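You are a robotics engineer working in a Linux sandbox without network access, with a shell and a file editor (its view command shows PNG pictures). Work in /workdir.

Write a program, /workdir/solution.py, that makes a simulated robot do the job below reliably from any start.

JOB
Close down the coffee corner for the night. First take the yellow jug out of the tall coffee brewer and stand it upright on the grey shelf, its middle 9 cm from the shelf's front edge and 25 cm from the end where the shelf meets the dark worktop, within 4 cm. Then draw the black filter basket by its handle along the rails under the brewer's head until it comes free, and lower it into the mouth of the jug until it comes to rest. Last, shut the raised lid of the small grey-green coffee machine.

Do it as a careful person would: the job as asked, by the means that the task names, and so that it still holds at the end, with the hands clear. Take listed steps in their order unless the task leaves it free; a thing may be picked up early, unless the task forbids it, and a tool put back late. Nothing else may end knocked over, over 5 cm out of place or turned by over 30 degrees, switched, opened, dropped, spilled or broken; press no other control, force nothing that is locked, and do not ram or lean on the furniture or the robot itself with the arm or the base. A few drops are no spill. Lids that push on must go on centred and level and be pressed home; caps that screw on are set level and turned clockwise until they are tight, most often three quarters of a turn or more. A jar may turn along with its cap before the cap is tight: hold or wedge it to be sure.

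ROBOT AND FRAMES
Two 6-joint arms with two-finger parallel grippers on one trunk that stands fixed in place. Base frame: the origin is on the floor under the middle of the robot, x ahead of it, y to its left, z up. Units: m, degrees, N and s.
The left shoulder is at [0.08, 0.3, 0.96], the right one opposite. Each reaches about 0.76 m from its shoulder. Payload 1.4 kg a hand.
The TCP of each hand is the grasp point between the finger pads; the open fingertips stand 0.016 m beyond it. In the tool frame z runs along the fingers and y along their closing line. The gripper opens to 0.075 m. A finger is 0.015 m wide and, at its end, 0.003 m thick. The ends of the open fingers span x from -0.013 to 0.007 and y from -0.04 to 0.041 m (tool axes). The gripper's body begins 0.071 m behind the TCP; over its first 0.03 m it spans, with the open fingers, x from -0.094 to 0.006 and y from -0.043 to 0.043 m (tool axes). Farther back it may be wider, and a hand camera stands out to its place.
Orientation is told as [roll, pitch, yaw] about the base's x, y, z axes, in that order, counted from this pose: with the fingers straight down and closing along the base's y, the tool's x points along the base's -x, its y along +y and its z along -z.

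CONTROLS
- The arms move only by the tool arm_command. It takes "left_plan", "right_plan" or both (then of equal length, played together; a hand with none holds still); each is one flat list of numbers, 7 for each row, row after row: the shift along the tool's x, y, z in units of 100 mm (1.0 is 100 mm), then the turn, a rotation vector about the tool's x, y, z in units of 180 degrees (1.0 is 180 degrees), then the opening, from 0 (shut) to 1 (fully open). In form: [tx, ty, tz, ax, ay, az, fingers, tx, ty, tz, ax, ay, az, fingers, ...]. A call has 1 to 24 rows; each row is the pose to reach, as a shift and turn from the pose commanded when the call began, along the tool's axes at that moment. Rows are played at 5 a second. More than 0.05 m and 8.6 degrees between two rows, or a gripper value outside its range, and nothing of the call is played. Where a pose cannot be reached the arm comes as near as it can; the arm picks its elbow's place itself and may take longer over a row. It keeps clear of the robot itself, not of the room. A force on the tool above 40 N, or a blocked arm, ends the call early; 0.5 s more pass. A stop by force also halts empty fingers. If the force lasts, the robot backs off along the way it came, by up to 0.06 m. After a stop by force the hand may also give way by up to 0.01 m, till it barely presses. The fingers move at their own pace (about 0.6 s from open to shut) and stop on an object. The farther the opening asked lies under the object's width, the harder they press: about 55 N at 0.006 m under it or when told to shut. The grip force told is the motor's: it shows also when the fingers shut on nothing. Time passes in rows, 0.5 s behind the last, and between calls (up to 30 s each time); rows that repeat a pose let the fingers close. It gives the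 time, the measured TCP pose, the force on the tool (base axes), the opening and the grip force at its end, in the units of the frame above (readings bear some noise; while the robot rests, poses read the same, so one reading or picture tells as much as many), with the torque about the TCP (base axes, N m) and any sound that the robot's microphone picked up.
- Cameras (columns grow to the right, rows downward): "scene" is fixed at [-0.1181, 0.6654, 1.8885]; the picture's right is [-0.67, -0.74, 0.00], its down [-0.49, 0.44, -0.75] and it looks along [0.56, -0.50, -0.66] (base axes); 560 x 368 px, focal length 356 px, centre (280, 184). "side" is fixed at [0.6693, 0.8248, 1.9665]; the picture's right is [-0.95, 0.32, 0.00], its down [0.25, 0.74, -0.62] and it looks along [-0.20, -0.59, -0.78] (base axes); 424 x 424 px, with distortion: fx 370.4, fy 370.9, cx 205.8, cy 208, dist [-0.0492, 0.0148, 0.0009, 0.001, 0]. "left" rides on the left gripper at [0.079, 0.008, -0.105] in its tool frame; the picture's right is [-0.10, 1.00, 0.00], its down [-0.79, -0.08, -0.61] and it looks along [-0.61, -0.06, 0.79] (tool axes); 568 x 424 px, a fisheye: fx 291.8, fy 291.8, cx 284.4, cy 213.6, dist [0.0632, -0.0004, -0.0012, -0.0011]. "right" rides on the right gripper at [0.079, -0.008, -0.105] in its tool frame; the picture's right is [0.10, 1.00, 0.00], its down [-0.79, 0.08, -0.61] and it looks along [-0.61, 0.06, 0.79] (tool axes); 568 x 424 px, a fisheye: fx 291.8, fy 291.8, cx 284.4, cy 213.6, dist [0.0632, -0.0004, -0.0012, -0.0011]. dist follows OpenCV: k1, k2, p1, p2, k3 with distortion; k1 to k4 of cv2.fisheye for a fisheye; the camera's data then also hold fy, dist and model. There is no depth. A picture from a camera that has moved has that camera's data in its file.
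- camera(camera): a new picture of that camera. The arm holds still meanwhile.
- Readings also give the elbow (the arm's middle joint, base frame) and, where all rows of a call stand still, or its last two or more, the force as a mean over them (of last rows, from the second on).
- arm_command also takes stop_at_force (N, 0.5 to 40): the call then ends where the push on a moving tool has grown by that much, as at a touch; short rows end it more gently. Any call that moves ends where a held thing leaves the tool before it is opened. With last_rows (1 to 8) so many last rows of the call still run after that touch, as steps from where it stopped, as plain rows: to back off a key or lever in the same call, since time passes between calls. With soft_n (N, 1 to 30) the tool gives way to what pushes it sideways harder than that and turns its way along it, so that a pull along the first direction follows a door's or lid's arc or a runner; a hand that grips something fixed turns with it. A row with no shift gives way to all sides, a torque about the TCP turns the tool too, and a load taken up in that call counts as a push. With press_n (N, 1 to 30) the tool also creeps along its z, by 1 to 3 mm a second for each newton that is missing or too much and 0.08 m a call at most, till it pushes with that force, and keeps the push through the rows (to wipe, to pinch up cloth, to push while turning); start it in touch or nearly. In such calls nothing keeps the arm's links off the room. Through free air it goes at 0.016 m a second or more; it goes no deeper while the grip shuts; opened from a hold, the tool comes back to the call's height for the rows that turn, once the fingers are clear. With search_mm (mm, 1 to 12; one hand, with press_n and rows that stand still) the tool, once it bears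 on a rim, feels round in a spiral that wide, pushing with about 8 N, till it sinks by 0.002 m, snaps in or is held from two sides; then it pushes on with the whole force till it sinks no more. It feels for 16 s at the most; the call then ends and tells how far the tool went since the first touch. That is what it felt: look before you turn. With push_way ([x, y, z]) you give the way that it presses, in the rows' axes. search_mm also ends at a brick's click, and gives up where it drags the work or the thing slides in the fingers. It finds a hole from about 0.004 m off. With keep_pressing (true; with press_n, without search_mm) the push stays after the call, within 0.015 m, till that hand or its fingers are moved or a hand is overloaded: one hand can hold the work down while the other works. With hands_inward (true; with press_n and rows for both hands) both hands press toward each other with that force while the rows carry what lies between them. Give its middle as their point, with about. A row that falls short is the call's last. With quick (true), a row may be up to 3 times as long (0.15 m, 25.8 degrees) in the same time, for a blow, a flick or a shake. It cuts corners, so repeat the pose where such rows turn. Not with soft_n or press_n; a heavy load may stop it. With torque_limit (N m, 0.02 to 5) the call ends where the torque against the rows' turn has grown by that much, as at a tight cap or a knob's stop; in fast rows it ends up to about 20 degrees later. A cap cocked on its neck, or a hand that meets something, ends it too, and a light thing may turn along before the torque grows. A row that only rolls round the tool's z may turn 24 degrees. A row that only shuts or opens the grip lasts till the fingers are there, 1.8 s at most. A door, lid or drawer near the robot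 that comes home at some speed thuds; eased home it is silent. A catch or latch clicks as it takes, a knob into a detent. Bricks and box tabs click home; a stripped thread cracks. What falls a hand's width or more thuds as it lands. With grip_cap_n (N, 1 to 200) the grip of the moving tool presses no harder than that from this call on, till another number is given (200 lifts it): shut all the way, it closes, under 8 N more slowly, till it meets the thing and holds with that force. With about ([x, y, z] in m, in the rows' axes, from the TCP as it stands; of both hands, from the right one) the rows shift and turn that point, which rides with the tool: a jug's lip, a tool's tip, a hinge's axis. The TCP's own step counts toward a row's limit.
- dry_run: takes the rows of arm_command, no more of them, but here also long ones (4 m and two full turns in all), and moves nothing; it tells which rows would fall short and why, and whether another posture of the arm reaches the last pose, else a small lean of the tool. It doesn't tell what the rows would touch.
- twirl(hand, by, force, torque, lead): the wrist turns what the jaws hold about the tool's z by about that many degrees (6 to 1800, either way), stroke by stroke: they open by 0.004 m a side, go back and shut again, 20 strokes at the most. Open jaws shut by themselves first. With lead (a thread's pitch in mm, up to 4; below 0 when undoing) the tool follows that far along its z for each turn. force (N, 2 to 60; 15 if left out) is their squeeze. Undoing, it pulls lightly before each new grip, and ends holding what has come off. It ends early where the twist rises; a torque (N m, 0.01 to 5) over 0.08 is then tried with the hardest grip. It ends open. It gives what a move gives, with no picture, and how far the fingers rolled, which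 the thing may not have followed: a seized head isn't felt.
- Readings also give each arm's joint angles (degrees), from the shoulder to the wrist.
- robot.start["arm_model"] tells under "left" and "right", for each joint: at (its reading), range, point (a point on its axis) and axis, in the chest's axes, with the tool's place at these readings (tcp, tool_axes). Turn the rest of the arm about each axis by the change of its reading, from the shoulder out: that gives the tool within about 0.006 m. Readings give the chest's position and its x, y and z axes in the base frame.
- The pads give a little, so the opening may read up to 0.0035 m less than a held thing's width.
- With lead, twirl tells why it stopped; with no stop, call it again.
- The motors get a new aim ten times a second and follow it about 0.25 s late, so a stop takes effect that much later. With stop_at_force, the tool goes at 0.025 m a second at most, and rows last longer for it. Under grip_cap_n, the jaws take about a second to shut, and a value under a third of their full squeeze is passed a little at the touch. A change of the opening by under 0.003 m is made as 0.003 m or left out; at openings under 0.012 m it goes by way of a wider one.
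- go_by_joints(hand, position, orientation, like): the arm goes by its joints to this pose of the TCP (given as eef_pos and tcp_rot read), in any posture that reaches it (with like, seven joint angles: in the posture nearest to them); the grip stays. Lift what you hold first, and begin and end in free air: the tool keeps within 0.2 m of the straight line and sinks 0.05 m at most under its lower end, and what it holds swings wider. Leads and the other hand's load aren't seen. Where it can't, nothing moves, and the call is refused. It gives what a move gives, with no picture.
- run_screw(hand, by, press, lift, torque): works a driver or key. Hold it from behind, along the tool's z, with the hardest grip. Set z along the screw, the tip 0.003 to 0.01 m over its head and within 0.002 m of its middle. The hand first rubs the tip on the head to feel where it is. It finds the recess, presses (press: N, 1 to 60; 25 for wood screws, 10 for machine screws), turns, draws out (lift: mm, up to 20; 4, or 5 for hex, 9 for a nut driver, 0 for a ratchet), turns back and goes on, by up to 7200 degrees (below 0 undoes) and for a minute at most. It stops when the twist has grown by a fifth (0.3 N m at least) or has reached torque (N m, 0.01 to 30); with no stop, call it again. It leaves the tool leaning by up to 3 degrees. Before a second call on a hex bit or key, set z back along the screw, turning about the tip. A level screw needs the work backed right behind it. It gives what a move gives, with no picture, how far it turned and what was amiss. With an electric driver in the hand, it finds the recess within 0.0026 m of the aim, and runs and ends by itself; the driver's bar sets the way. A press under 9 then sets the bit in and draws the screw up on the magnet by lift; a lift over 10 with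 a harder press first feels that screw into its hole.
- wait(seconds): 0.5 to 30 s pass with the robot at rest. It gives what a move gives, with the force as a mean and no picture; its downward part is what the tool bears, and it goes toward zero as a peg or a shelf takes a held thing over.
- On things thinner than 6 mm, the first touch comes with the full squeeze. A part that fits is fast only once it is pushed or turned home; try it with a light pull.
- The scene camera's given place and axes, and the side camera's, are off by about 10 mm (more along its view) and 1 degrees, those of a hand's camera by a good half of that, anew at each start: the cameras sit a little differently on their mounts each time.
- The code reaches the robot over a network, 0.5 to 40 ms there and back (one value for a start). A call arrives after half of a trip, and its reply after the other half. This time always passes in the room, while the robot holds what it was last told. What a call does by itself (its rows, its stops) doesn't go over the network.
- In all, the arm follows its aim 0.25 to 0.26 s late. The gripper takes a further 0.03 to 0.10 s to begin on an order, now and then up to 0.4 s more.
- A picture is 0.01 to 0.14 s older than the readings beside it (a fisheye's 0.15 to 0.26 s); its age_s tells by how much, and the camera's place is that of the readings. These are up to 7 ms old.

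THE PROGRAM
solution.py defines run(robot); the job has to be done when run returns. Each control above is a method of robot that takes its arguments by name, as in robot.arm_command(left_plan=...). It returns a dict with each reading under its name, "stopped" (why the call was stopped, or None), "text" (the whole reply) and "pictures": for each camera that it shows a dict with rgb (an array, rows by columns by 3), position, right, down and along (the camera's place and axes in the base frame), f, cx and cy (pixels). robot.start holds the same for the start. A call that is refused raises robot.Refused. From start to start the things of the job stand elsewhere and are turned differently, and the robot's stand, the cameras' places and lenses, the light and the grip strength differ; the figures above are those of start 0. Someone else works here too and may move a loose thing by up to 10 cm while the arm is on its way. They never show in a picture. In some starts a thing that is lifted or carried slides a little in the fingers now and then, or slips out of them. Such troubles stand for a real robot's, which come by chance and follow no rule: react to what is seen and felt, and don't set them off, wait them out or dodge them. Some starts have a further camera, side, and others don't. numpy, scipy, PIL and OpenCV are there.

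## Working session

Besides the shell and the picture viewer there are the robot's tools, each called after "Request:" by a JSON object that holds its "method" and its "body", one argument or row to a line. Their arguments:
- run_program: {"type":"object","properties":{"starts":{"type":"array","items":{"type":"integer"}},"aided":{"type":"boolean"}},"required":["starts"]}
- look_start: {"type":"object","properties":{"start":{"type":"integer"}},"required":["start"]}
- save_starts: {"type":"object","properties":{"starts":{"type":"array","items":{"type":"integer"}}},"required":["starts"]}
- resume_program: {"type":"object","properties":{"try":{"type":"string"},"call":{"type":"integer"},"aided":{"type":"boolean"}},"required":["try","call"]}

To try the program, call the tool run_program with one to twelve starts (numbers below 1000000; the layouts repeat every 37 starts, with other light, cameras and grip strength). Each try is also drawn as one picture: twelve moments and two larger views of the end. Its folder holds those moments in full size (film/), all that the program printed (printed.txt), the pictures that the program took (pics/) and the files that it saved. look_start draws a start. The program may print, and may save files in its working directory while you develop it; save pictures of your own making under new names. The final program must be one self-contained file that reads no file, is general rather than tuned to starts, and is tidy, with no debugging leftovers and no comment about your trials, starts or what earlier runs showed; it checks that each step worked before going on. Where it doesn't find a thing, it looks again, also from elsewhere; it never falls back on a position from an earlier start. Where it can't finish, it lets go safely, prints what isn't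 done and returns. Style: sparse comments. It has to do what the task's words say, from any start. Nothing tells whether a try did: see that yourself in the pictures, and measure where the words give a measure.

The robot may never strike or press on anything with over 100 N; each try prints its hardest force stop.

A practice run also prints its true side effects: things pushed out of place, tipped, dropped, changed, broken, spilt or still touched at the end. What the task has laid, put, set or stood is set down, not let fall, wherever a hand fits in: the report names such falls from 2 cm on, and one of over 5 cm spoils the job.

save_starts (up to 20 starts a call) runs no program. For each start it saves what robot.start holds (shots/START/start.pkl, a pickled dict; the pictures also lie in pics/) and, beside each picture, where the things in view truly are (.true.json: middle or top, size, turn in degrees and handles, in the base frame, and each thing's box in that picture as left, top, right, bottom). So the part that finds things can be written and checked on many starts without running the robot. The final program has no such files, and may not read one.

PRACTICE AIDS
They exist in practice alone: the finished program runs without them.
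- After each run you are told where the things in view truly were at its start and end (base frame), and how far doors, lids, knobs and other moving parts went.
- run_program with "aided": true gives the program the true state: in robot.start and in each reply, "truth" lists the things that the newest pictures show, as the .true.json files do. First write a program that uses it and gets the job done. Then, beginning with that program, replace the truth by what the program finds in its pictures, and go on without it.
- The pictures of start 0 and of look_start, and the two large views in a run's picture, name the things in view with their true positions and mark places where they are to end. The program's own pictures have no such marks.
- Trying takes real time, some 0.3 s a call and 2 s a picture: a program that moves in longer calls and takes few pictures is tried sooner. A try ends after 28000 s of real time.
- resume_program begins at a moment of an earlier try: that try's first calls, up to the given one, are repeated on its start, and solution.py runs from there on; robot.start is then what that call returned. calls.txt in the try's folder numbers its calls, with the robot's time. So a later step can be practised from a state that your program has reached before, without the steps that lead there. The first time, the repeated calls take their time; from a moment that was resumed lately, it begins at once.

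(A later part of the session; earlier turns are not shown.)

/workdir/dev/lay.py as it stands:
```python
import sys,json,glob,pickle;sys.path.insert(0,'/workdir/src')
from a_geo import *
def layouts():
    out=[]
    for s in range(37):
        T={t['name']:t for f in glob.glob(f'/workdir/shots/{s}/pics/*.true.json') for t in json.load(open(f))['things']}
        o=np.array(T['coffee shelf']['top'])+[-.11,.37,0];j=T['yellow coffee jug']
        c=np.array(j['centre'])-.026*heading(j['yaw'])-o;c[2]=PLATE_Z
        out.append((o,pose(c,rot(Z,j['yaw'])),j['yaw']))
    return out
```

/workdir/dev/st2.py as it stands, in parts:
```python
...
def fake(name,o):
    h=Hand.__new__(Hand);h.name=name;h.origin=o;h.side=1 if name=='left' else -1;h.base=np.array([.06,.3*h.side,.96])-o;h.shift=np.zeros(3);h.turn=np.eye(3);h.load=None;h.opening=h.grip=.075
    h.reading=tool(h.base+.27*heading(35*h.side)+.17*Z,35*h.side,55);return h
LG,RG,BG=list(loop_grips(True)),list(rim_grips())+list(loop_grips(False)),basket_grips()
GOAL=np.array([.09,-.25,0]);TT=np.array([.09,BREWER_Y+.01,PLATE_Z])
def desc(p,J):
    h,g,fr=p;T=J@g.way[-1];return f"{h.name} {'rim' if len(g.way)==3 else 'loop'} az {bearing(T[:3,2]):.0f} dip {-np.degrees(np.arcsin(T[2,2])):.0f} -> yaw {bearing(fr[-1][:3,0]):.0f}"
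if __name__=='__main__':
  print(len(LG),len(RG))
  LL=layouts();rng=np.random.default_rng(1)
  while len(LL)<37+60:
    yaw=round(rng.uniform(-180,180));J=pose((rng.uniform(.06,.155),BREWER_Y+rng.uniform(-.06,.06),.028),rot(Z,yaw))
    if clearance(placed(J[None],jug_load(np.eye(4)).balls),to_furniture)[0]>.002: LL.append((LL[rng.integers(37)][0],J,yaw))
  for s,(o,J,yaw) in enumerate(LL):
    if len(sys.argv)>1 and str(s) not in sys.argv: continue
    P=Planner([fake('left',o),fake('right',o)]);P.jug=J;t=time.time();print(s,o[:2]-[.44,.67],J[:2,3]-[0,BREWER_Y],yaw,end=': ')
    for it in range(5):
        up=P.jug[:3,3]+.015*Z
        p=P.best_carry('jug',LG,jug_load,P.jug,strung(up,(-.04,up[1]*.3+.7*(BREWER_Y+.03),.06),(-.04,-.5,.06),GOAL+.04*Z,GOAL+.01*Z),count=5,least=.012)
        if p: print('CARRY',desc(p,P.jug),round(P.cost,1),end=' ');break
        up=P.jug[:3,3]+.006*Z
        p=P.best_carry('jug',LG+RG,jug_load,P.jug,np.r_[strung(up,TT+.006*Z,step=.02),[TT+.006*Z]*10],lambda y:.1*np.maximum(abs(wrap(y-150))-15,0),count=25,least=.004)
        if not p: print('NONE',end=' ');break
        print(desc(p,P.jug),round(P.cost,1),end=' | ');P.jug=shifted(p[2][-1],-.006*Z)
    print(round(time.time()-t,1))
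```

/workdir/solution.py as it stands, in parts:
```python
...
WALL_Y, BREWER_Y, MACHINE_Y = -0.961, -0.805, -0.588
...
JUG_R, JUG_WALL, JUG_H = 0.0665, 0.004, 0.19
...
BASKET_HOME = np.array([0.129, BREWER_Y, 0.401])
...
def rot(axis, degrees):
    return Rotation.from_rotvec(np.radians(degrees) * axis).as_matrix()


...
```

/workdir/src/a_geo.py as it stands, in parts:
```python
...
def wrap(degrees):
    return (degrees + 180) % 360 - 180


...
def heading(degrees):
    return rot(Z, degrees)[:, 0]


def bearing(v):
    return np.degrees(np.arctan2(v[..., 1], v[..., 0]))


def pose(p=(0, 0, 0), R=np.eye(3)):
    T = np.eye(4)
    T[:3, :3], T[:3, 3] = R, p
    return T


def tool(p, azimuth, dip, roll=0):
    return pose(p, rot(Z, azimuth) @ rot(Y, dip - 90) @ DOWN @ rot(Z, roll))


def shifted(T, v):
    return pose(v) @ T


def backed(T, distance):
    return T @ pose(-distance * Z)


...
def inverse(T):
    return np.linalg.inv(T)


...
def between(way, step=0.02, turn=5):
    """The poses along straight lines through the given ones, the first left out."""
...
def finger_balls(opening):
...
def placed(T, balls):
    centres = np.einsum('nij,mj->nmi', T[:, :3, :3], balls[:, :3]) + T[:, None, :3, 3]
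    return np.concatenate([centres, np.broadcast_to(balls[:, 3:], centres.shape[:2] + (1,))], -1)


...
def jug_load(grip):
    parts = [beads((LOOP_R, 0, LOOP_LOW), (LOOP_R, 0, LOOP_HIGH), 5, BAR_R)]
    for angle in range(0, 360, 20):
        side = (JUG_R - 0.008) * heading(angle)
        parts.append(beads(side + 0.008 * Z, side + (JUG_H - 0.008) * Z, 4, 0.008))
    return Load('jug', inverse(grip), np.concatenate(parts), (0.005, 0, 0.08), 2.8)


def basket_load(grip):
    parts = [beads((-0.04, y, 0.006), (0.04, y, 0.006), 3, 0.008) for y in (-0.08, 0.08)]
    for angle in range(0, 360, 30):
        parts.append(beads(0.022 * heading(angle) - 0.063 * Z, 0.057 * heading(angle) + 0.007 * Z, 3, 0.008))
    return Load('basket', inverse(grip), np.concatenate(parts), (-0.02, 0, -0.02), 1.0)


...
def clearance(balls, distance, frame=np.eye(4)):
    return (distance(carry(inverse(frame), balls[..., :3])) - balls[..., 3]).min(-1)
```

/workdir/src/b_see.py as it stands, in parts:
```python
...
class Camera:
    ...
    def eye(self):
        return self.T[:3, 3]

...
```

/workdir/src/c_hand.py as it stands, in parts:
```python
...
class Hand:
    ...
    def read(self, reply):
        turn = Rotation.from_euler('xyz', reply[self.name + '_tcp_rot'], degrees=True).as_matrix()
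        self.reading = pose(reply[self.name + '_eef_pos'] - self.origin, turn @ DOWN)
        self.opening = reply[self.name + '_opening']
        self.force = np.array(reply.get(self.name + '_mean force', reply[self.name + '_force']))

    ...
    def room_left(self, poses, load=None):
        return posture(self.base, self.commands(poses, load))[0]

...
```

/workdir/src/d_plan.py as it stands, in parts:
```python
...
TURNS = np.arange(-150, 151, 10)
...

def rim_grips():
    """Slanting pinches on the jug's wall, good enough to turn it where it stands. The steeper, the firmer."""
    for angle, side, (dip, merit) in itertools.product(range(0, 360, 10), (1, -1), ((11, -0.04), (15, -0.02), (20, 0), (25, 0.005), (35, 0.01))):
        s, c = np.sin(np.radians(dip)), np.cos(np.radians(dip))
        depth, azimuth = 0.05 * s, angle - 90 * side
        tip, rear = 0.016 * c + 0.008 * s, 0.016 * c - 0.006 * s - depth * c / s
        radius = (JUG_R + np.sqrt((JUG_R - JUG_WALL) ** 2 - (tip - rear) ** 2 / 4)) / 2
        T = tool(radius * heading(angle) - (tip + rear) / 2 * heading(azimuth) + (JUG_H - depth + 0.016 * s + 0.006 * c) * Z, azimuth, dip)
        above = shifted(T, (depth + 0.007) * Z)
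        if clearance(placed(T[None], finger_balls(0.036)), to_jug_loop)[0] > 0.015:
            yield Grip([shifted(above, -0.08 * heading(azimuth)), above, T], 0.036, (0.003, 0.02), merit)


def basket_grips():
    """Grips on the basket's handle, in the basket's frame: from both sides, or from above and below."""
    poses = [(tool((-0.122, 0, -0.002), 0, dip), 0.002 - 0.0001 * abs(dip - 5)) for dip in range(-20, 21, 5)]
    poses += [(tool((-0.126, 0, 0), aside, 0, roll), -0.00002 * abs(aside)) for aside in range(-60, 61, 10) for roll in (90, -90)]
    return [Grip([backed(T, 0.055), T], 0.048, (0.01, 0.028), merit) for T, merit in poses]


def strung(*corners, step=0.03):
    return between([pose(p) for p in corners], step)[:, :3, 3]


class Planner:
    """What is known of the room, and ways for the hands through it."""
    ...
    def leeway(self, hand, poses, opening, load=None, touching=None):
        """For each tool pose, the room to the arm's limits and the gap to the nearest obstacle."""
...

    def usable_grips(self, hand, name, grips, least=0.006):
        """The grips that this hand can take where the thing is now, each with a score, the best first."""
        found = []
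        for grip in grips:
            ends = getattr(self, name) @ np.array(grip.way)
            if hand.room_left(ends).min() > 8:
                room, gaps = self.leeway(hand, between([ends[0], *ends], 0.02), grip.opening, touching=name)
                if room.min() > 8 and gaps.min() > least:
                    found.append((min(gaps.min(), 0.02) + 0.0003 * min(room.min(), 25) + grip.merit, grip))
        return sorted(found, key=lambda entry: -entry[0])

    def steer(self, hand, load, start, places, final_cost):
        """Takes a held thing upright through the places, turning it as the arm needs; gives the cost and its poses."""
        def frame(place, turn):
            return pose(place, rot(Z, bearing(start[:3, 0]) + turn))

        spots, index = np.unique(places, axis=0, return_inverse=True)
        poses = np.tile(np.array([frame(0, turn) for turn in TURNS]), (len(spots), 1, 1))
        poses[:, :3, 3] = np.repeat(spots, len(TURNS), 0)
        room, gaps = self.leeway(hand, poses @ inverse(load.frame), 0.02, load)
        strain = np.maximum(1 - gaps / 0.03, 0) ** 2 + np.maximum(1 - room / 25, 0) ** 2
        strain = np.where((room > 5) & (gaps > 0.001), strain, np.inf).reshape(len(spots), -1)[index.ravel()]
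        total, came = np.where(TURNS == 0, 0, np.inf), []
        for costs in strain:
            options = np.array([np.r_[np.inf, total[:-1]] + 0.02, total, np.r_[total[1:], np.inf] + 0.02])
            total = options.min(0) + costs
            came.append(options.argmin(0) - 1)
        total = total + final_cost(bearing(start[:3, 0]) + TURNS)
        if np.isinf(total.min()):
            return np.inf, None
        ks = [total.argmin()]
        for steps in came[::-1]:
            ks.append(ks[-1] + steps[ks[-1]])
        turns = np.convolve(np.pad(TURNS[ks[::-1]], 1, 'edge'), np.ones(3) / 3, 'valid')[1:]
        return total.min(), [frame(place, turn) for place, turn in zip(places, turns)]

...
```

View /workdir/dev/m.png

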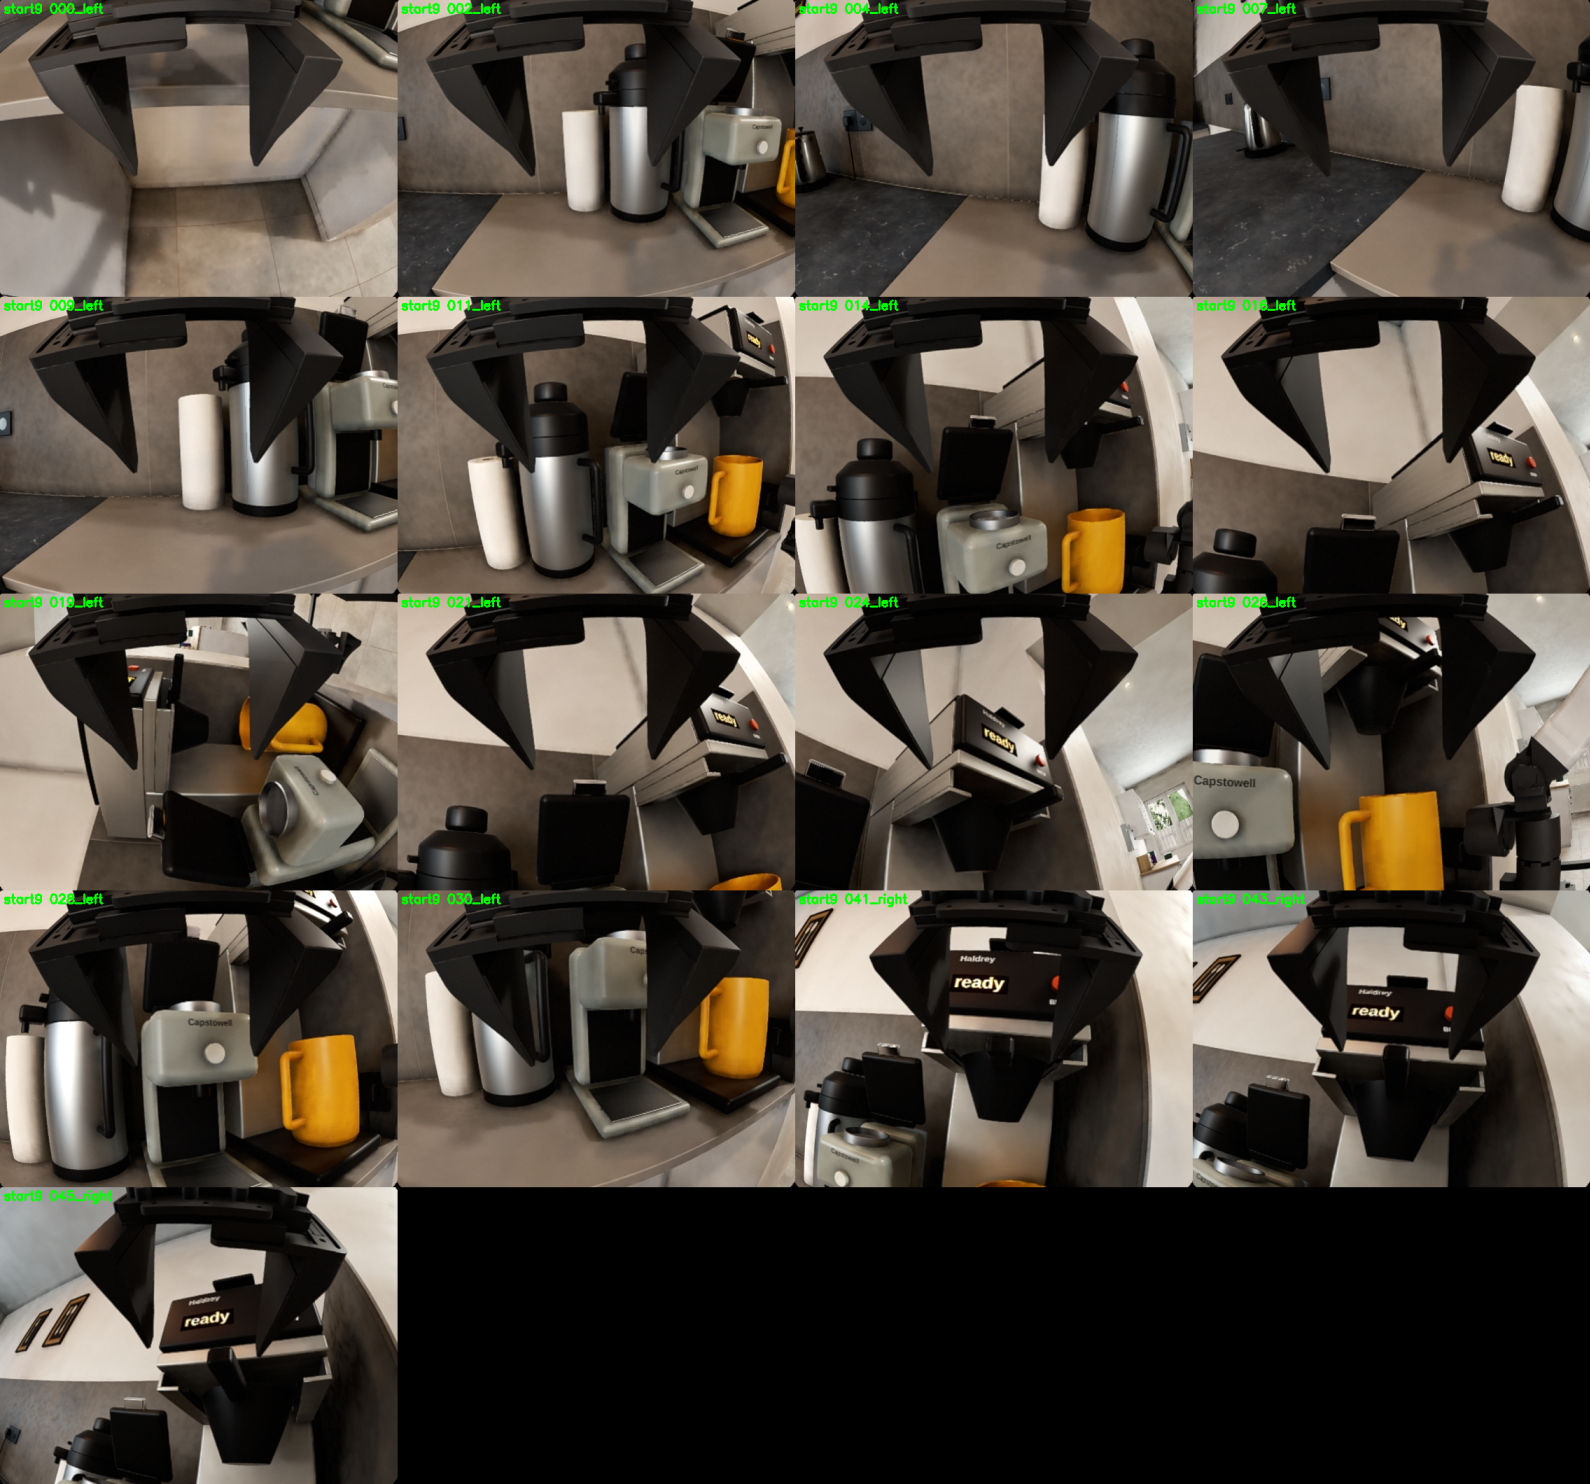

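```bash
cd /workdir; python - <<'E'
import re
s=open('src/d_plan.py').read()
a=s.index('def rim_grips');b=s.index('def basket_grips')
s=s[:a]+'''def rim_grips():
    """Slanting pinches on the jug's wall, good enough to turn it where it stands. The steeper, the firmer."""
    for angle, side, (dip, merit) in itertools.product(range(0, 360, 10), (1, -1), ((15, -0.02), (20, 0), (25, 0.005), (35, 0.01))):
        s, c = np.sin(np.radians(dip)), np.cos(np.radians(dip))
        depth, azimuth = 0.05 * s, angle - 90 * side
        tip, rear = 0.016 * c + 0.008 * s, 0.016 * c - 0.006 * s - depth * c / s
        radius = (JUG_R + np.sqrt((JUG_R - JUG_WALL) ** 2 - (tip - rear) ** 2 / 4)) / 2
        T = tool(radius * heading(angle) - (tip + rear) / 2 * heading(azimuth) + (JUG_H - depth + 0.016 * s + 0.006 * c) * Z, azimuth, dip)
        if clearance(placed(T[None], finger_balls(0.036)), to_jug_loop)[0] > 0.015:
            yield Grip([shifted(backed(T, 0.09), 0.01 * Z), shifted(backed(T, 0.03), 0.007 * Z), T], 0.036, (0.003, 0.02), merit)


'''+s[b:]
a=s.index('    def steer(')
s=s[:a]+'''    def strain(self, hand, poses, opening, load=None, touching=None):
        room, gaps = self.leeway(hand, poses, opening, load, touching)
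        strain = np.maximum(1 - gaps / 0.025, 0) ** 2 + np.maximum(1 - room / 25, 0) ** 2
        return np.where((room > 5) & (gaps > 0.002), strain, np.inf)

    def steer(self, hand, grip, load, yaw, places, final_cost):
        """Takes a held thing upright through the places, turning it as the arm needs; gives the cost and its poses."""
        def turned(spots):
            frames = np.tile(np.array([pose(R=rot(Z, yaw + turn)) for turn in TURNS]), (len(spots), 1, 1))
            frames[:, :3, 3] = np.repeat(spots, len(TURNS), 0)
            return frames

        ending = final_cost(yaw + TURNS) + self.strain(hand, turned(places[-1:]) @ grip.way[0], grip.opening, touching=load.name)
        if np.isinf(ending.min()):
            return np.inf, None
        spots, index = np.unique(places, axis=0, return_inverse=True)
        strains = self.strain(hand, turned(spots) @ inverse(load.frame), 0.02, load).reshape(len(spots), -1)
        total, came = np.where(TURNS == 0, 0, np.inf), []
        for costs in (strains / np.bincount(index.ravel())[:, None] ** 0.5)[index.ravel()]:
            options = np.array([np.r_[np.inf, total[:-1]] + 0.02, total, np.r_[total[1:], np.inf] + 0.02])
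            total = options.min(0) + costs
            came.append(options.argmin(0) - 1)
        total = total + ending
        if np.isinf(total.min()):
            return np.inf, None
        ks = [total.argmin()]
        for steps in came[::-1]:
            ks.append(ks[-1] + steps[ks[-1]])
        turns = np.convolve(np.pad(TURNS[ks[::-1]], 1, 'edge'), np.ones(3) / 3, 'valid')[1:]
        return total.min(), [pose(place, rot(Z, yaw + turn)) for place, turn in zip(places, turns)]

    def best_carry(self, name, choices, make_load, places, final_cost=np.zeros_like):
        """Of the (score, hand, grip) choices, the one with the cheapest carry: the cost, hand, grip and the thing's poses."""
        best, yaw = (np.inf, None, None, None), bearing(getattr(self, name)[:3, 0])
        for score, hand, grip in choices:
            cost, frames = self.steer(hand, grip, make_load(grip.way[-1]), yaw, places, final_cost)
            if cost - 200 * score < best[0]:
                best = cost - 200 * score, hand, grip, frames
        return best
'''
a=s.index('    def usable_grips');b=s.index('    def strain(')
s=s[:a]+'''    def usable_grips(self, name, grips, least, count):
        """For each hand, the best grips that it can take where the thing is now, as (score, hand, grip)."""
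        choices = []
        for hand in self.hands:
            found = []
            for grip in grips:
                ends = getattr(self, name) @ np.array(grip.way)
                if hand.room_left(ends).min() > 8:
                    room, gaps = self.leeway(hand, between([ends[0], *ends], 0.02), grip.opening, touching=name)
                    if room.min() > 8 and gaps.min() > least:
                        found.append((min(gaps.min(), 0.02) + 0.0003 * min(room.min(), 25) + grip.merit, hand, grip))
            choices += sorted(found, key=lambda choice: -choice[0])[:count]
        return choices

'''+s[b:]
open('src/d_plan.py','w').write(s)
E
cd dev; python - <<'E'
s=open('st2.py').read()
a=s.index("def desc");s=s[:a]+'''def desc(p,J):
    c,h,g,fr=p;T=J@g.way[-1];return f"{h.name} {'rim' if len(g.way)==3 else 'loop'} az {bearing(T[:3,2]):.0f} dip {-np.degrees(np.arcsin(T[2,2])):.0f} -> yaw {bearing(fr[-1][:3,0]):.0f} c {c:.1f}"
if __name__=='__main__':
  print(len(LG),len(RG))
  LL=layouts();rng=np.random.default_rng(1)
  while len(LL)<37+60:
    yaw=round(rng.uniform(-180,180));J=pose((rng.uniform(.06,.155),BREWER_Y+rng.uniform(-.06,.06),.028),rot(Z,yaw))
    if clearance(placed(J[None],jug_load(np.eye(4)).balls),to_furniture)[0]>.002: LL.append((LL[rng.integers(37)][0],J,yaw))
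  for s,(o,J,yaw) in enumerate(LL):
    if len(sys.argv)>1 and str(s) not in sys.argv: continue
    P=Planner([fake('left',o),fake('right',o)]);P.jug=J;t=time.time();print(s,o[:2]-[.44,.67],J[:2,3]-[0,BREWER_Y],yaw,end=': ')
    for it in range(5):
        up=P.jug[:3,3]+.015*Z
        p=P.best_carry('jug',P.usable_grips('jug',LG,.012,5),jug_load,strung(up,(-.04,up[1]*.3+.7*(BREWER_Y+.03),.06),(-.04,-.5,.06),GOAL+.04*Z,GOAL+.01*Z))
        if p[1]: print('CARRY',desc(p,P.jug),end=' ');break
        up=P.jug[:3,3]+.006*Z;OUT=np.array([.045,BREWER_Y+.005,.034]);REST=np.array([.07,BREWER_Y+.005,.034])
        p=P.best_carry('jug',P.usable_grips('jug',LG+RG,.004,20),jug_load,np.r_[strung(up,OUT,step=.02),[OUT]*9,[REST]*2],lambda y:.1*np.maximum(abs(wrap(y-150))-15,0))
        if not p[1]: print('NONE',end=' ');break
        print(desc(p,P.jug),end=' | ');P.jug=shifted(p[3][-1],-.006*Z)
    print(round(time.time()-t,1))
'''
open('st2.py','w').write(s)
E
timeout 550 python st2.py
```

```text
114 308
0 [ 0. -0.] [ 0.149 -0.036] 88.0: CARRY left loop az -2 dip 0 -> yaw 88 c -8.6 0.6
1 [ 0.  -0.1] [ 0.096 -0.003] 25.0: right rim az -45 dip 20 -> yaw 92 c -0.4 | CARRY left loop az -18 dip 0 -> yaw 102 c -8.7 1.6
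2 [ 0.  -0.1] [ 0.091 -0.022] 14.0: right rim az -16 dip 20 -> yaw 84 c 1.4 | CARRY left loop az -6 dip 10 -> yaw 91 c -8.2 1.6
3 [ 0.  -0.2] [0.15  0.037] -76.0: CARRY right loop az 4 dip 0 -> yaw -79 c -8.2 0.2
4 [ 0.  -0.1] [ 0.09  -0.031] 0.0: right rim az -10 dip 20 -> yaw 70 c 2.7 | right loop az -4 dip 0 -> yaw 127 c -7.7 | CARRY left loop az -53 dip 0 -> yaw 157 c -9.5 3.1
5 [ 0.  -0.1] [0.083 0.019] 23.0: right rim az -17 dip 20 -> yaw 93 c -0.3 | CARRY left loop az -27 dip 0 -> yaw 100 c -8.9 1.7
6 [ 0.  -0.1] [0.099 0.012] 22.0: right rim az -8 dip 20 -> yaw 85 c 1.2 | CARRY left loop az -5 dip 10 -> yaw 92 c -8.5 1.5
7 [ 0.  -0.1] [ 0.095 -0.021] 15.0: right rim az -15 dip 20 -> yaw 85 c 1.5 | CARRY left loop az -5 dip 10 -> yaw 92 c -8.4 1.4
8 [ 0. -0.] [0.115 0.03 ] -77.0: right loop az 5 dip 10 -> yaw -117 c 0.1 | CARRY left loop az -17 dip 0 -> yaw -127 c -9.6 2.0
9 [ 0.  -0.1] [ 0.122 -0.039] 91.0: CARRY left loop az -9 dip 0 -> yaw 91 c -9.2 0.7
10 [ 0.  -0.1] [0.153 0.053] -89.0: CARRY right loop az 11 dip 0 -> yaw -79 c -8.8 0.4
11 [ 0.  -0.1] [0.105 0.039] -111.0: CARRY right loop az 19 dip 0 -> yaw -101 c -9.6 0.4
12 [ 0.  -0.2] [0.126 0.021] -165.0: CARRY right loop az -35 dip 0 -> yaw -105 c -9.4 0.4
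13 [ 0.  -0.1] [0.127 0.013] -90.0: right loop az 0 dip 10 -> yaw -137 c -1.3 | CARRY left loop az -37 dip 0 -> yaw -137 c -9.5 1.8
14 [ 0.  -0.1] [0.116 0.014] -91.0: right loop az -1 dip 10 -> yaw -138 c -1.7 | CARRY left loop az -38 dip 0 -> yaw -138 c -9.5 1.8
15 [ 0.  -0.1] [0.136 0.032] -67.0: right loop az 3 dip 0 -> yaw -117 c 1.9 | CARRY right loop az 3 dip 10 -> yaw -87 c -9.2 1.2
16 [ 0.   -0.15] [ 0.142 -0.003] 176.0: CARRY left loop az -74 dip 0 -> yaw -154 c -9.5 0.8
17 [ 0.  -0.1] [ 0.093 -0.016] 19.0: right rim az -11 dip 20 -> yaw 89 c 0.8 | CARRY right loop az -11 dip 0 -> yaw 172 c -8.7 1.7
18 [ 0.   -0.05] [ 0.146 -0.013] 59.0: right rim az -1 dip 15 -> yaw 76 c 6.6 | CARRY left loop az -4 dip 0 -> yaw 76 c -7.8 1.2
19 [ 0.  -0.2] [0.147 0.038] -180.0: CARRY right loop az -30 dip 0 -> yaw -110 c -9.4 0.7
20 [ 0. -0.] [0.141 0.048] -95.0: CARRY left loop az -15 dip 0 -> yaw -105 c -7.6 0.3
21 [-0.05 -0.15] [0.138 0.052] -96.0: CARRY right loop az 14 dip 10 -> yaw -96 c -9.1 0.4
22 [ 0.  -0.1] [ 0.102 -0.001] 36.0: right rim az -44 dip 20 -> yaw 103 c -1.0 | CARRY left loop az -17 dip 0 -> yaw 103 c -9.6 1.7
23 [ 0.  -0.1] [0.131 0.014] -162.0: CARRY left loop az -22 dip 0 -> yaw -125 c -9.5 0.9
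24 [ 0.  -0.1] [ 0.119 -0.01 ] 87.0: CARRY left loop az 7 dip 0 -> yaw 77 c -7.9 0.5
25 [ 0.  -0.1] [0.071 0.009] -5.0: right rim az -25 dip 20 -> yaw 75 c 0.9 | CARRY left loop az -5 dip 0 -> yaw 75 c -7.8 1.2
26 [ 0.   -0.05] [0.074 0.01 ] 5.0: right rim az -25 dip 20 -> yaw 88 c -0.1 | CARRY left loop az -12 dip 0 -> yaw 105 c -8.8 1.8
27 [ 0.  -0.1] [0.091 0.029] 1.0: right rim az -39 dip 20 -> yaw 58 c 2.4 | right rim az -42 dip 20 -> yaw 124 c -3.3 | CARRY right loop az -6 dip 0 -> yaw -176 c -9.5 2.8
28 [ 0.  -0.1] [0.1  0.03] -3.0: right rim az -43 dip 20 -> yaw 64 c 3.0 | right loop az -10 dip 0 -> yaw 130 c -6.3 | CARRY right loop az -10 dip 0 -> yaw -170 c -9.5 3.0
29 [ 0.  -0.2] [0.095 0.026] 6.0: right rim az -54 dip 20 -> yaw 73 c 1.0 | CARRY right loop az -7 dip 0 -> yaw 133 c -7.6 1.0
30 [-0.05 -0.15] [0.137 0.04 ] -107.0: CARRY right loop az 13 dip 10 -> yaw -107 c -9.4 0.4
31 [ 0.  -0.1] [0.153 0.03 ] -113.0: CARRY right loop az 7 dip 0 -> yaw -103 c -9.6 0.5
32 [ 0.   -0.15] [0.136 0.033] -139.0: CARRY right loop az -29 dip 0 -> yaw -99 c -9.5 0.5
33 [ 0. -0.] [0.149 0.041] -170.0: CARRY left loop az -30 dip 0 -> yaw -113 c -9.5 0.9
34 [ 0.  -0.1] [0.112 0.033] -28.0: right rim az -38 dip 20 -> yaw 29 c 5.5 | right rim az -21 dip 20 -> yaw 109 c -2.1 | CARRY left loop az -21 dip 0 -> yaw 109 c -9.6 2.4
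35 [ 0.  -0.1] [0.111 0.06 ] -92.0: CARRY right loop az 18 dip 0 -> yaw -92 c -9.6 0.4
36 [ 0.  -0.1] [ 0.125 -0.017] 166.0: CARRY left loop az -64 dip 0 -> yaw -117 c -9.4 0.9
37 [ 0.  -0.1] [ 0.09  -0.009] 162: CARRY left loop az -48 dip 0 -> yaw -131 c -9.5 0.8
38 [-0.05 -0.15] [ 0.111 -0.02 ] 91: CARRY right loop az 1 dip 0 -> yaw 151 c -9.0 0.7
39 [ 0.  -0.1] [ 0.089 -0.006] 104: CARRY left loop az -6 dip 0 -> yaw 104 c -9.6 0.8
40 [ 0.  -0.1] [ 0.079 -0.029] -35: right rim az 45 dip 20 -> yaw -115 c 3.2 | CARRY right loop az 5 dip 10 -> yaw -95 c -9.2 1.3
41 [ 0.  -0.1] [ 0.087 -0.002] 90: CARRY left loop az -10 dip 0 -> yaw 90 c -9.1 0.8
42 [ 0.  -0.1] [0.129 0.005] 166: CARRY left loop az -64 dip 0 -> yaw -117 c -9.4 0.9
43 [ 0.  -0.1] [0.075 0.056] -80: CARRY right loop az 20 dip 0 -> yaw -80 c -9.4 0.4
44 [ 0.  -0.2] [0.119 0.033] -138: CARRY right loop az -38 dip 0 -> yaw -98 c -9.5 0.4
45 [ 0.  -0.2] [0.141 0.011] 51: right rim az -49 dip 15 -> yaw 118 c 3.1 | CARRY left loop az -32 dip 0 -> yaw 118 c -9.6 1.4
46 [ 0.  -0.1] [0.108 0.001] 122: CARRY left loop az -8 dip 0 -> yaw 112 c -9.6 0.8
47 [ 0. -0.] [ 0.135 -0.037] 66: CARRY left loop az -14 dip 0 -> yaw 76 c -7.7 0.3
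48 [ 0.  -0.2] [0.068 0.043] -111: CARRY right loop az 19 dip 0 -> yaw -101 c -9.6 0.4
49 [ 0.  -0.1] [ 0.143 -0.003] 130: CARRY left loop az -10 dip 0 -> yaw 120 c -9.5 0.9
50 [ 0.  -0.1] [0.121 0.026] -177: CARRY left loop az -27 dip 0 -> yaw -130 c -9.5 0.9
51 [ 0.  -0.1] [ 0.087 -0.034] 121: CARRY left loop az -29 dip 0 -> yaw 131 c -9.5 0.9
52 [ 0.  -0.1] [ 0.152 -0.042] 110: CARRY left loop az -10 dip 0 -> yaw 110 c -9.5 0.8
53 [ 0.   -0.15] [0.062 0.021] 32: right rim az -18 dip 20 -> yaw 102 c -1.8 | CARRY left loop az -18 dip 0 -> yaw 102 c -9.6 1.7
54 [ 0.  -0.1] [0.144 0.019] 118: CARRY right loop az 8 dip 10 -> yaw -172 c -7.8 0.8
55 [ 0.  -0.1] [0.066 0.039] 119: CARRY left loop az -41 dip 0 -> yaw 139 c -9.5 0.8
56 [ 0.  -0.1] [0.09  0.023] -45: right rim az 5 dip 25 -> yaw -82 c 5.6 | right loop az 0 dip 10 -> yaw -128 c 1.5 | CARRY right loop az 22 dip 10 -> yaw -118 c -9.4 2.6
57 [ 0.   -0.05] [0.096 0.027] 48: right rim az -2 dip 20 -> yaw 108 c -2.4 | CARRY left loop az -22 dip 0 -> yaw 115 c -9.6 1.8
58 [ 0.  -0.1] [0.092 0.005] 112: CARRY left loop az -8 dip 0 -> yaw 112 c -9.6 0.8
59 [ 0.  -0.1] [ 0.126 -0.045] 95: CARRY left loop az -5 dip 0 -> yaw 95 c -9.3 0.7
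60 [ 0.  -0.1] [ 0.103 -0.016] -49: right rim az 41 dip 20 -> yaw -129 c 4.1 | CARRY right loop az 21 dip 10 -> yaw -119 c -9.4 1.5
61 [ 0.  -0.1] [ 0.079 -0.026] -140: CARRY right loop az 20 dip 10 -> yaw -130 c -9.4 0.7
62 [ 0.  -0.1] [0.115 0.057] -67: right loop az 15 dip 10 -> yaw -124 c -0.9 | CARRY right loop az 6 dip 10 -> yaw -104 c -9.4 1.7
63 [ 0. -0.] [ 0.067 -0.001] 0: right rim az -20 dip 20 -> yaw 80 c 0.3 | CARRY left loop az -0 dip 0 -> yaw 80 c -7.7 1.7
64 [ 0.  -0.1] [0.108 0.034] -132: CARRY right loop az 28 dip 0 -> yaw -112 c -9.5 0.8
65 [ 0. -0.] [0.133 0.003] -74: right loop az 0 dip 20 -> yaw -114 c 5.4 | CARRY left loop az -14 dip 0 -> yaw -124 c -9.5 1.6
66 [ 0.  -0.1] [ 0.098 -0.025] 167: CARRY left loop az -53 dip 0 -> yaw -126 c -9.4 0.8
67 [ 0.  -0.1] [0.072 0.028] 125: CARRY right loop az -5 dip 0 -> yaw -175 c -9.5 0.7
68 [ 0.  -0.1] [0.082 0.041] -39: right rim az 21 dip 25 -> yaw -86 c 5.6 | right rim az 54 dip 20 -> yaw -176 c -2.7 | CARRY left loop az -56 dip 0 -> yaw -156 c -9.5 2.6
69 [ 0.  -0.1] [ 0.11  -0.023] 70: right loop az -4 dip 0 -> yaw 127 c -7.1 | CARRY left loop az -53 dip 0 -> yaw 157 c -9.5 2.0
70 [ 0.  -0.1] [0.079 0.059] 159: CARRY left loop az -61 dip 0 -> yaw -124 c -9.4 0.8
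71 [ 0.  -0.1] [0.094 0.017] 93: CARRY right loop az -7 dip 0 -> yaw 173 c -7.3 0.6
72 [ 0.  -0.1] [ 0.102 -0.035] 89: CARRY left loop az -11 dip 0 -> yaw 89 c -9.6 0.8
73 [ 0.   -0.15] [ 0.062 -0.024] 146: CARRY left loop az -64 dip 0 -> yaw -137 c -9.4 0.8
74 [ 0.  -0.1] [0.141 0.013] -86: right loop az -4 dip 10 -> yaw -126 c -0.8 | CARRY right loop az 24 dip 10 -> yaw -126 c -9.4 1.7
75 [ 0.  -0.1] [ 0.12  -0.016] 110: CARRY left loop az -10 dip 0 -> yaw 110 c -9.6 0.9
76 [ 0.  -0.1] [ 0.102 -0.015] -170: CARRY left loop az -30 dip 0 -> yaw -123 c -9.5 0.8
77 [ 0.  -0.1] [ 0.072 -0.033] -8: right rim az -18 dip 20 -> yaw 65 c 2.3 | right loop az -9 dip 0 -> yaw 132 c -7.1 | CARRY right loop az -8 dip 0 -> yaw -178 c -9.5 3.1
78 [ 0. -0.] [0.13  0.012] 130: CARRY left loop az -0 dip 0 -> yaw 120 c -9.5 0.9
79 [ 0.  -0.2] [ 0.134 -0.03 ] -76: right rim az 34 dip 20 -> yaw -156 c 2.0 | CARRY right loop az 14 dip 10 -> yaw -156 c -9.4 1.1
80 [ 0.  -0.1] [0.111 0.033] 167: CARRY left loop az -53 dip 0 -> yaw -126 c -9.4 1.0
81 [-0.05 -0.15] [0.124 0.008] -113: CARRY right loop az -3 dip 10 -> yaw -103 c -9.0 0.4
82 [ 0.  -0.1] [0.075 0.001] 163: CARRY left loop az -47 dip 0 -> yaw -130 c -9.5 0.9
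83 [ 0.  -0.1] [ 0.064 -0.039] -132: left loop az -42 dip 0 -> yaw 171 c -6.0 | CARRY left loop az -39 dip 0 -> yaw -132 c -9.5 2.5
84 [ 0.  -0.1] [0.103 0.055] 13: right rim az -37 dip 20 -> yaw 70 c 1.5 | right loop az -4 dip 0 -> yaw 126 c -7.6 | CARRY left loop az -54 dip 0 -> yaw 156 c -9.4 3.1
85 [ 0.  -0.1] [0.136 0.021] 163: CARRY right loop az 43 dip 0 -> yaw -177 c -9.5 0.9
86 [ 0.  -0.1] [ 0.062 -0.046] 158: CARRY left loop az -62 dip 0 -> yaw -125 c -9.4 0.8
87 [ 0.  -0.1] [0.069 0.012] -50: right rim az 50 dip 20 -> yaw -140 c 4.4 | CARRY left loop az -40 dip 0 -> yaw -140 c -9.6 1.5
88 [ 0.  -0.1] [0.122 0.013] 87: right loop az 1 dip 0 -> yaw 134 c -5.9 | CARRY right loop az -6 dip 0 -> yaw -176 c -9.4 2.2
89 [ 0.  -0.1] [0.101 0.022] -168: CARRY left loop az -18 dip 0 -> yaw -131 c -9.5 0.8
90 [ 0.  -0.1] [ 0.062 -0.05 ] -41: right rim az 49 dip 20 -> yaw -118 c 3.4 | CARRY right loop az 12 dip 10 -> yaw -98 c -9.4 1.3
91 [ 0.   -0.05] [ 0.066 -0.049] 117: CARRY left loop az -43 dip 0 -> yaw 147 c -9.4 0.8
92 [ 0.  -0.1] [ 0.092 -0.044] 91: CARRY left loop az -19 dip 0 -> yaw 91 c -9.6 0.8
93 [ 0.  -0.1] [0.092 0.045] -41: right rim az 19 dip 25 -> yaw -88 c 5.4 | right loop az -10 dip 10 -> yaw -124 c 0.0 | CARRY right loop az 6 dip 10 -> yaw -104 c -9.4 2.4
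94 [ 0.  -0.1] [0.148 0.015] -150: CARRY left loop az -50 dip 0 -> yaw -140 c -9.5 0.8
95 [ 0.  -0.1] [ 0.071 -0.004] -138: CARRY left loop az -38 dip 0 -> yaw -138 c -9.4 0.7
96 [ 0.  -0.2] [ 0.119 -0.056] 47: right loop az -27 dip 0 -> yaw 114 c -4.1 | CARRY left loop az -26 dip 0 -> yaw 114 c -9.6 1.6
```

```bash
cd /workdir/dev; cat > t3.py <<'E'
from st2 import *
for dx,dy in[(0,0),(0,-.05),(0,-.1),(0,-.15),(-.05,-.15),(0,-.2),(-.05,-.2),(-.05,-.1),(-.05,0),(0.05,-.1)]:
    o=np.array([.44+dx,.67+dy,.9]);P=Planner([fake('left',o),fake('right',o)]);P.jug=pose(GOAL,rot(Z,90));print(dx,dy)
    out=BASKET_HOME-.145*X;low=out-.04*Z
    res=[]
    for sc,h,g in P.usable_grips('basket',BG,.004,99):
        T=between([pose(p)@g.way[-1] for p in(BASKET_HOME,out,low)],.01);room,gaps=P.leeway(h,T,.02,touching='basket')
        if room.min()<6: continue
        pl=strung(low,(-.04,-.65,.33),(-.02,-.45,.3),GOAL+.3*Z,GOAL+.2*Z)
        jug=P.jug;P.jug=None
        c,fr=P.steer(h,g,basket_load(g.way[-1]),0,pl,np.zeros_like);P.jug=jug
        G=g.way[-1]
        if fr: res.append((c-200*sc,f"{h.name} {'A' if abs(G[2,1])<.5 else 'B%+d'%G[2,1]} az {bearing(G[:3,2]):.0f} dip {-np.degrees(np.arcsin(G[2,2])):.0f} pullroom {room.min():.0f} gap {gaps.min():.3f} c {c:.1f} yaw {bearing(fr[-1][:3,0]):.0f}"))
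    res.sort();A=[r for r in res if ' A ' in r[1]];B=[r for r in res if ' A ' not in r[1]]
    for r in A[:4]+B[:2]: print('   ',round(r[0],1),r[1])
E
python t3.py
```

```text
0 0
    -4.3 left A az 0 dip -15 pullroom 16 gap 0.024 c 0.5 yaw 0
    -3.4 left B+1 az -60 dip 0 pullroom 28 gap 0.026 c 0.1 yaw 67
    -3.1 left B+1 az -50 dip 0 pullroom 28 gap 0.026 c 0.1 yaw 57
0 -0.05
    -5.5 right A az 0 dip -10 pullroom 31 gap 0.025 c 0.1 yaw 50
    -5.3 right A az 0 dip -15 pullroom 32 gap 0.024 c 0.1 yaw 50
    -5.2 right A az 0 dip -5 pullroom 31 gap 0.025 c 0.5 yaw 50
    -5.1 right A az 0 dip -20 pullroom 35 gap 0.024 c 0.1 yaw 40
    -3.4 left B+1 az -60 dip 0 pullroom 28 gap 0.026 c 0.1 yaw 67
    -3.1 right B+1 az 0 dip 0 pullroom 28 gap 0.024 c 0.1 yaw 40
0 -0.1
    -5.7 right A az 0 dip 0 pullroom 32 gap 0.026 c 0.1 yaw 50
    -5.6 right A az 0 dip -5 pullroom 31 gap 0.025 c 0.1 yaw 40
    -5.6 right A az 0 dip 5 pullroom 34 gap 0.027 c 0.3 yaw 50
    -5.5 right A az 0 dip -10 pullroom 30 gap 0.025 c 0.1 yaw 30
    -3.1 right B+1 az 0 dip 0 pullroom 20 gap 0.024 c 0.1 yaw 30
    -3.1 right B-1 az 0 dip 0 pullroom 28 gap 0.024 c 0.1 yaw 40
0 -0.15
    -5.8 right A az 0 dip 5 pullroom 23 gap 0.027 c 0.1 yaw 30
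    -5.7 right A az 0 dip 0 pullroom 21 gap 0.026 c 0.1 yaw 30
    -5.7 right A az 0 dip 10 pullroom 26 gap 0.027 c 0.1 yaw 50
    -5.6 right A az 0 dip -5 pullroom 19 gap 0.025 c 0.1 yaw 20
    -3.1 right B+1 az 0 dip 0 pullroom 21 gap 0.024 c 0.0 yaw 20
    -3.1 right B-1 az 0 dip 0 pullroom 28 gap 0.024 c 0.1 yaw 30
-0.05 -0.15
    -3.4 right A az 0 dip 20 pullroom 9 gap 0.026 c 1.4 yaw 50
    -1.8 right B-1 az 0 dip 0 pullroom 14 gap 0.024 c 1.3 yaw 30
    -1.6 right B-1 az -10 dip 0 pullroom 8 gap 0.024 c 1.3 yaw 30
0 -0.2
    -5.8 right A az 0 dip 5 pullroom 26 gap 0.027 c 0.1 yaw 30
    -5.7 right A az 0 dip 10 pullroom 29 gap 0.027 c 0.1 yaw 30
    -5.7 right A az 0 dip 0 pullroom 24 gap 0.026 c 0.1 yaw 30
    -5.6 right A az 0 dip -5 pullroom 23 gap 0.025 c 0.1 yaw 10
    -3.1 right B+1 az 0 dip 0 pullroom 28 gap 0.024 c 0.1 yaw 20
    -3.1 right B-1 az 0 dip 0 pullroom 19 gap 0.024 c 0.1 yaw 20
-0.05 -0.2
    -3.9 right A az 0 dip 10 pullroom 7 gap 0.027 c 1.9 yaw 20
    -3.7 right A az 0 dip 15 pullroom 10 gap 0.026 c 1.9 yaw 40
    -2.8 right A az 0 dip 20 pullroom 10 gap 0.026 c 2.0 yaw 40
    -0.6 right B+1 az -10 dip 0 pullroom 8 gap 0.024 c 2.4 yaw 40
    -0.5 right B+1 az 0 dip 0 pullroom 13 gap 0.024 c 2.7 yaw 40
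-0.05 -0.1
    -5.5 right A az 0 dip 5 pullroom 18 gap 0.027 c 0.4 yaw 40
    -5.5 right A az 0 dip 10 pullroom 20 gap 0.027 c 0.3 yaw 60
    -5.2 right A az 0 dip 0 pullroom 17 gap 0.026 c 0.6 yaw 40
    -5.0 right A az 0 dip -5 pullroom 17 gap 0.025 c 0.7 yaw 30
    -2.8 right B+0 az 20 dip 0 pullroom 8 gap 0.024 c 0.1 yaw 20
    -2.8 right B-1 az 0 dip 0 pullroom 9 gap 0.024 c 0.4 yaw 40
-0.05 0
    -4.4 right A az 0 dip -15 pullroom 9 gap 0.024 c 0.9 yaw 60
    -4.2 right A az 0 dip -10 pullroom 10 gap 0.025 c 1.4 yaw 60
    -3.4 left B+1 az -60 dip 0 pullroom 28 gap 0.026 c 0.2 yaw 77
    -3.1 left B+1 az -50 dip 0 pullroom 28 gap 0.026 c 0.1 yaw 67
0.05 -0.1
    -5.5 right A az 0 dip -5 pullroom 46 gap 0.025 c 0.2 yaw 50
    -5.5 right A az 0 dip -10 pullroom 44 gap 0.025 c 0.1 yaw 40
    -5.3 right A az 0 dip -15 pullroom 42 gap 0.024 c 0.1 yaw 40
    -5.1 right A az 0 dip -20 pullroom 41 gap 0.024 c 0.1 yaw 30
    -3.1 right B+1 az 0 dip 0 pullroom 28 gap 0.024 c 0.1 yaw 30
    -3.1 right B-1 az 0 dip 0 pullroom 28 gap 0.024 c 0.1 yaw 50
```

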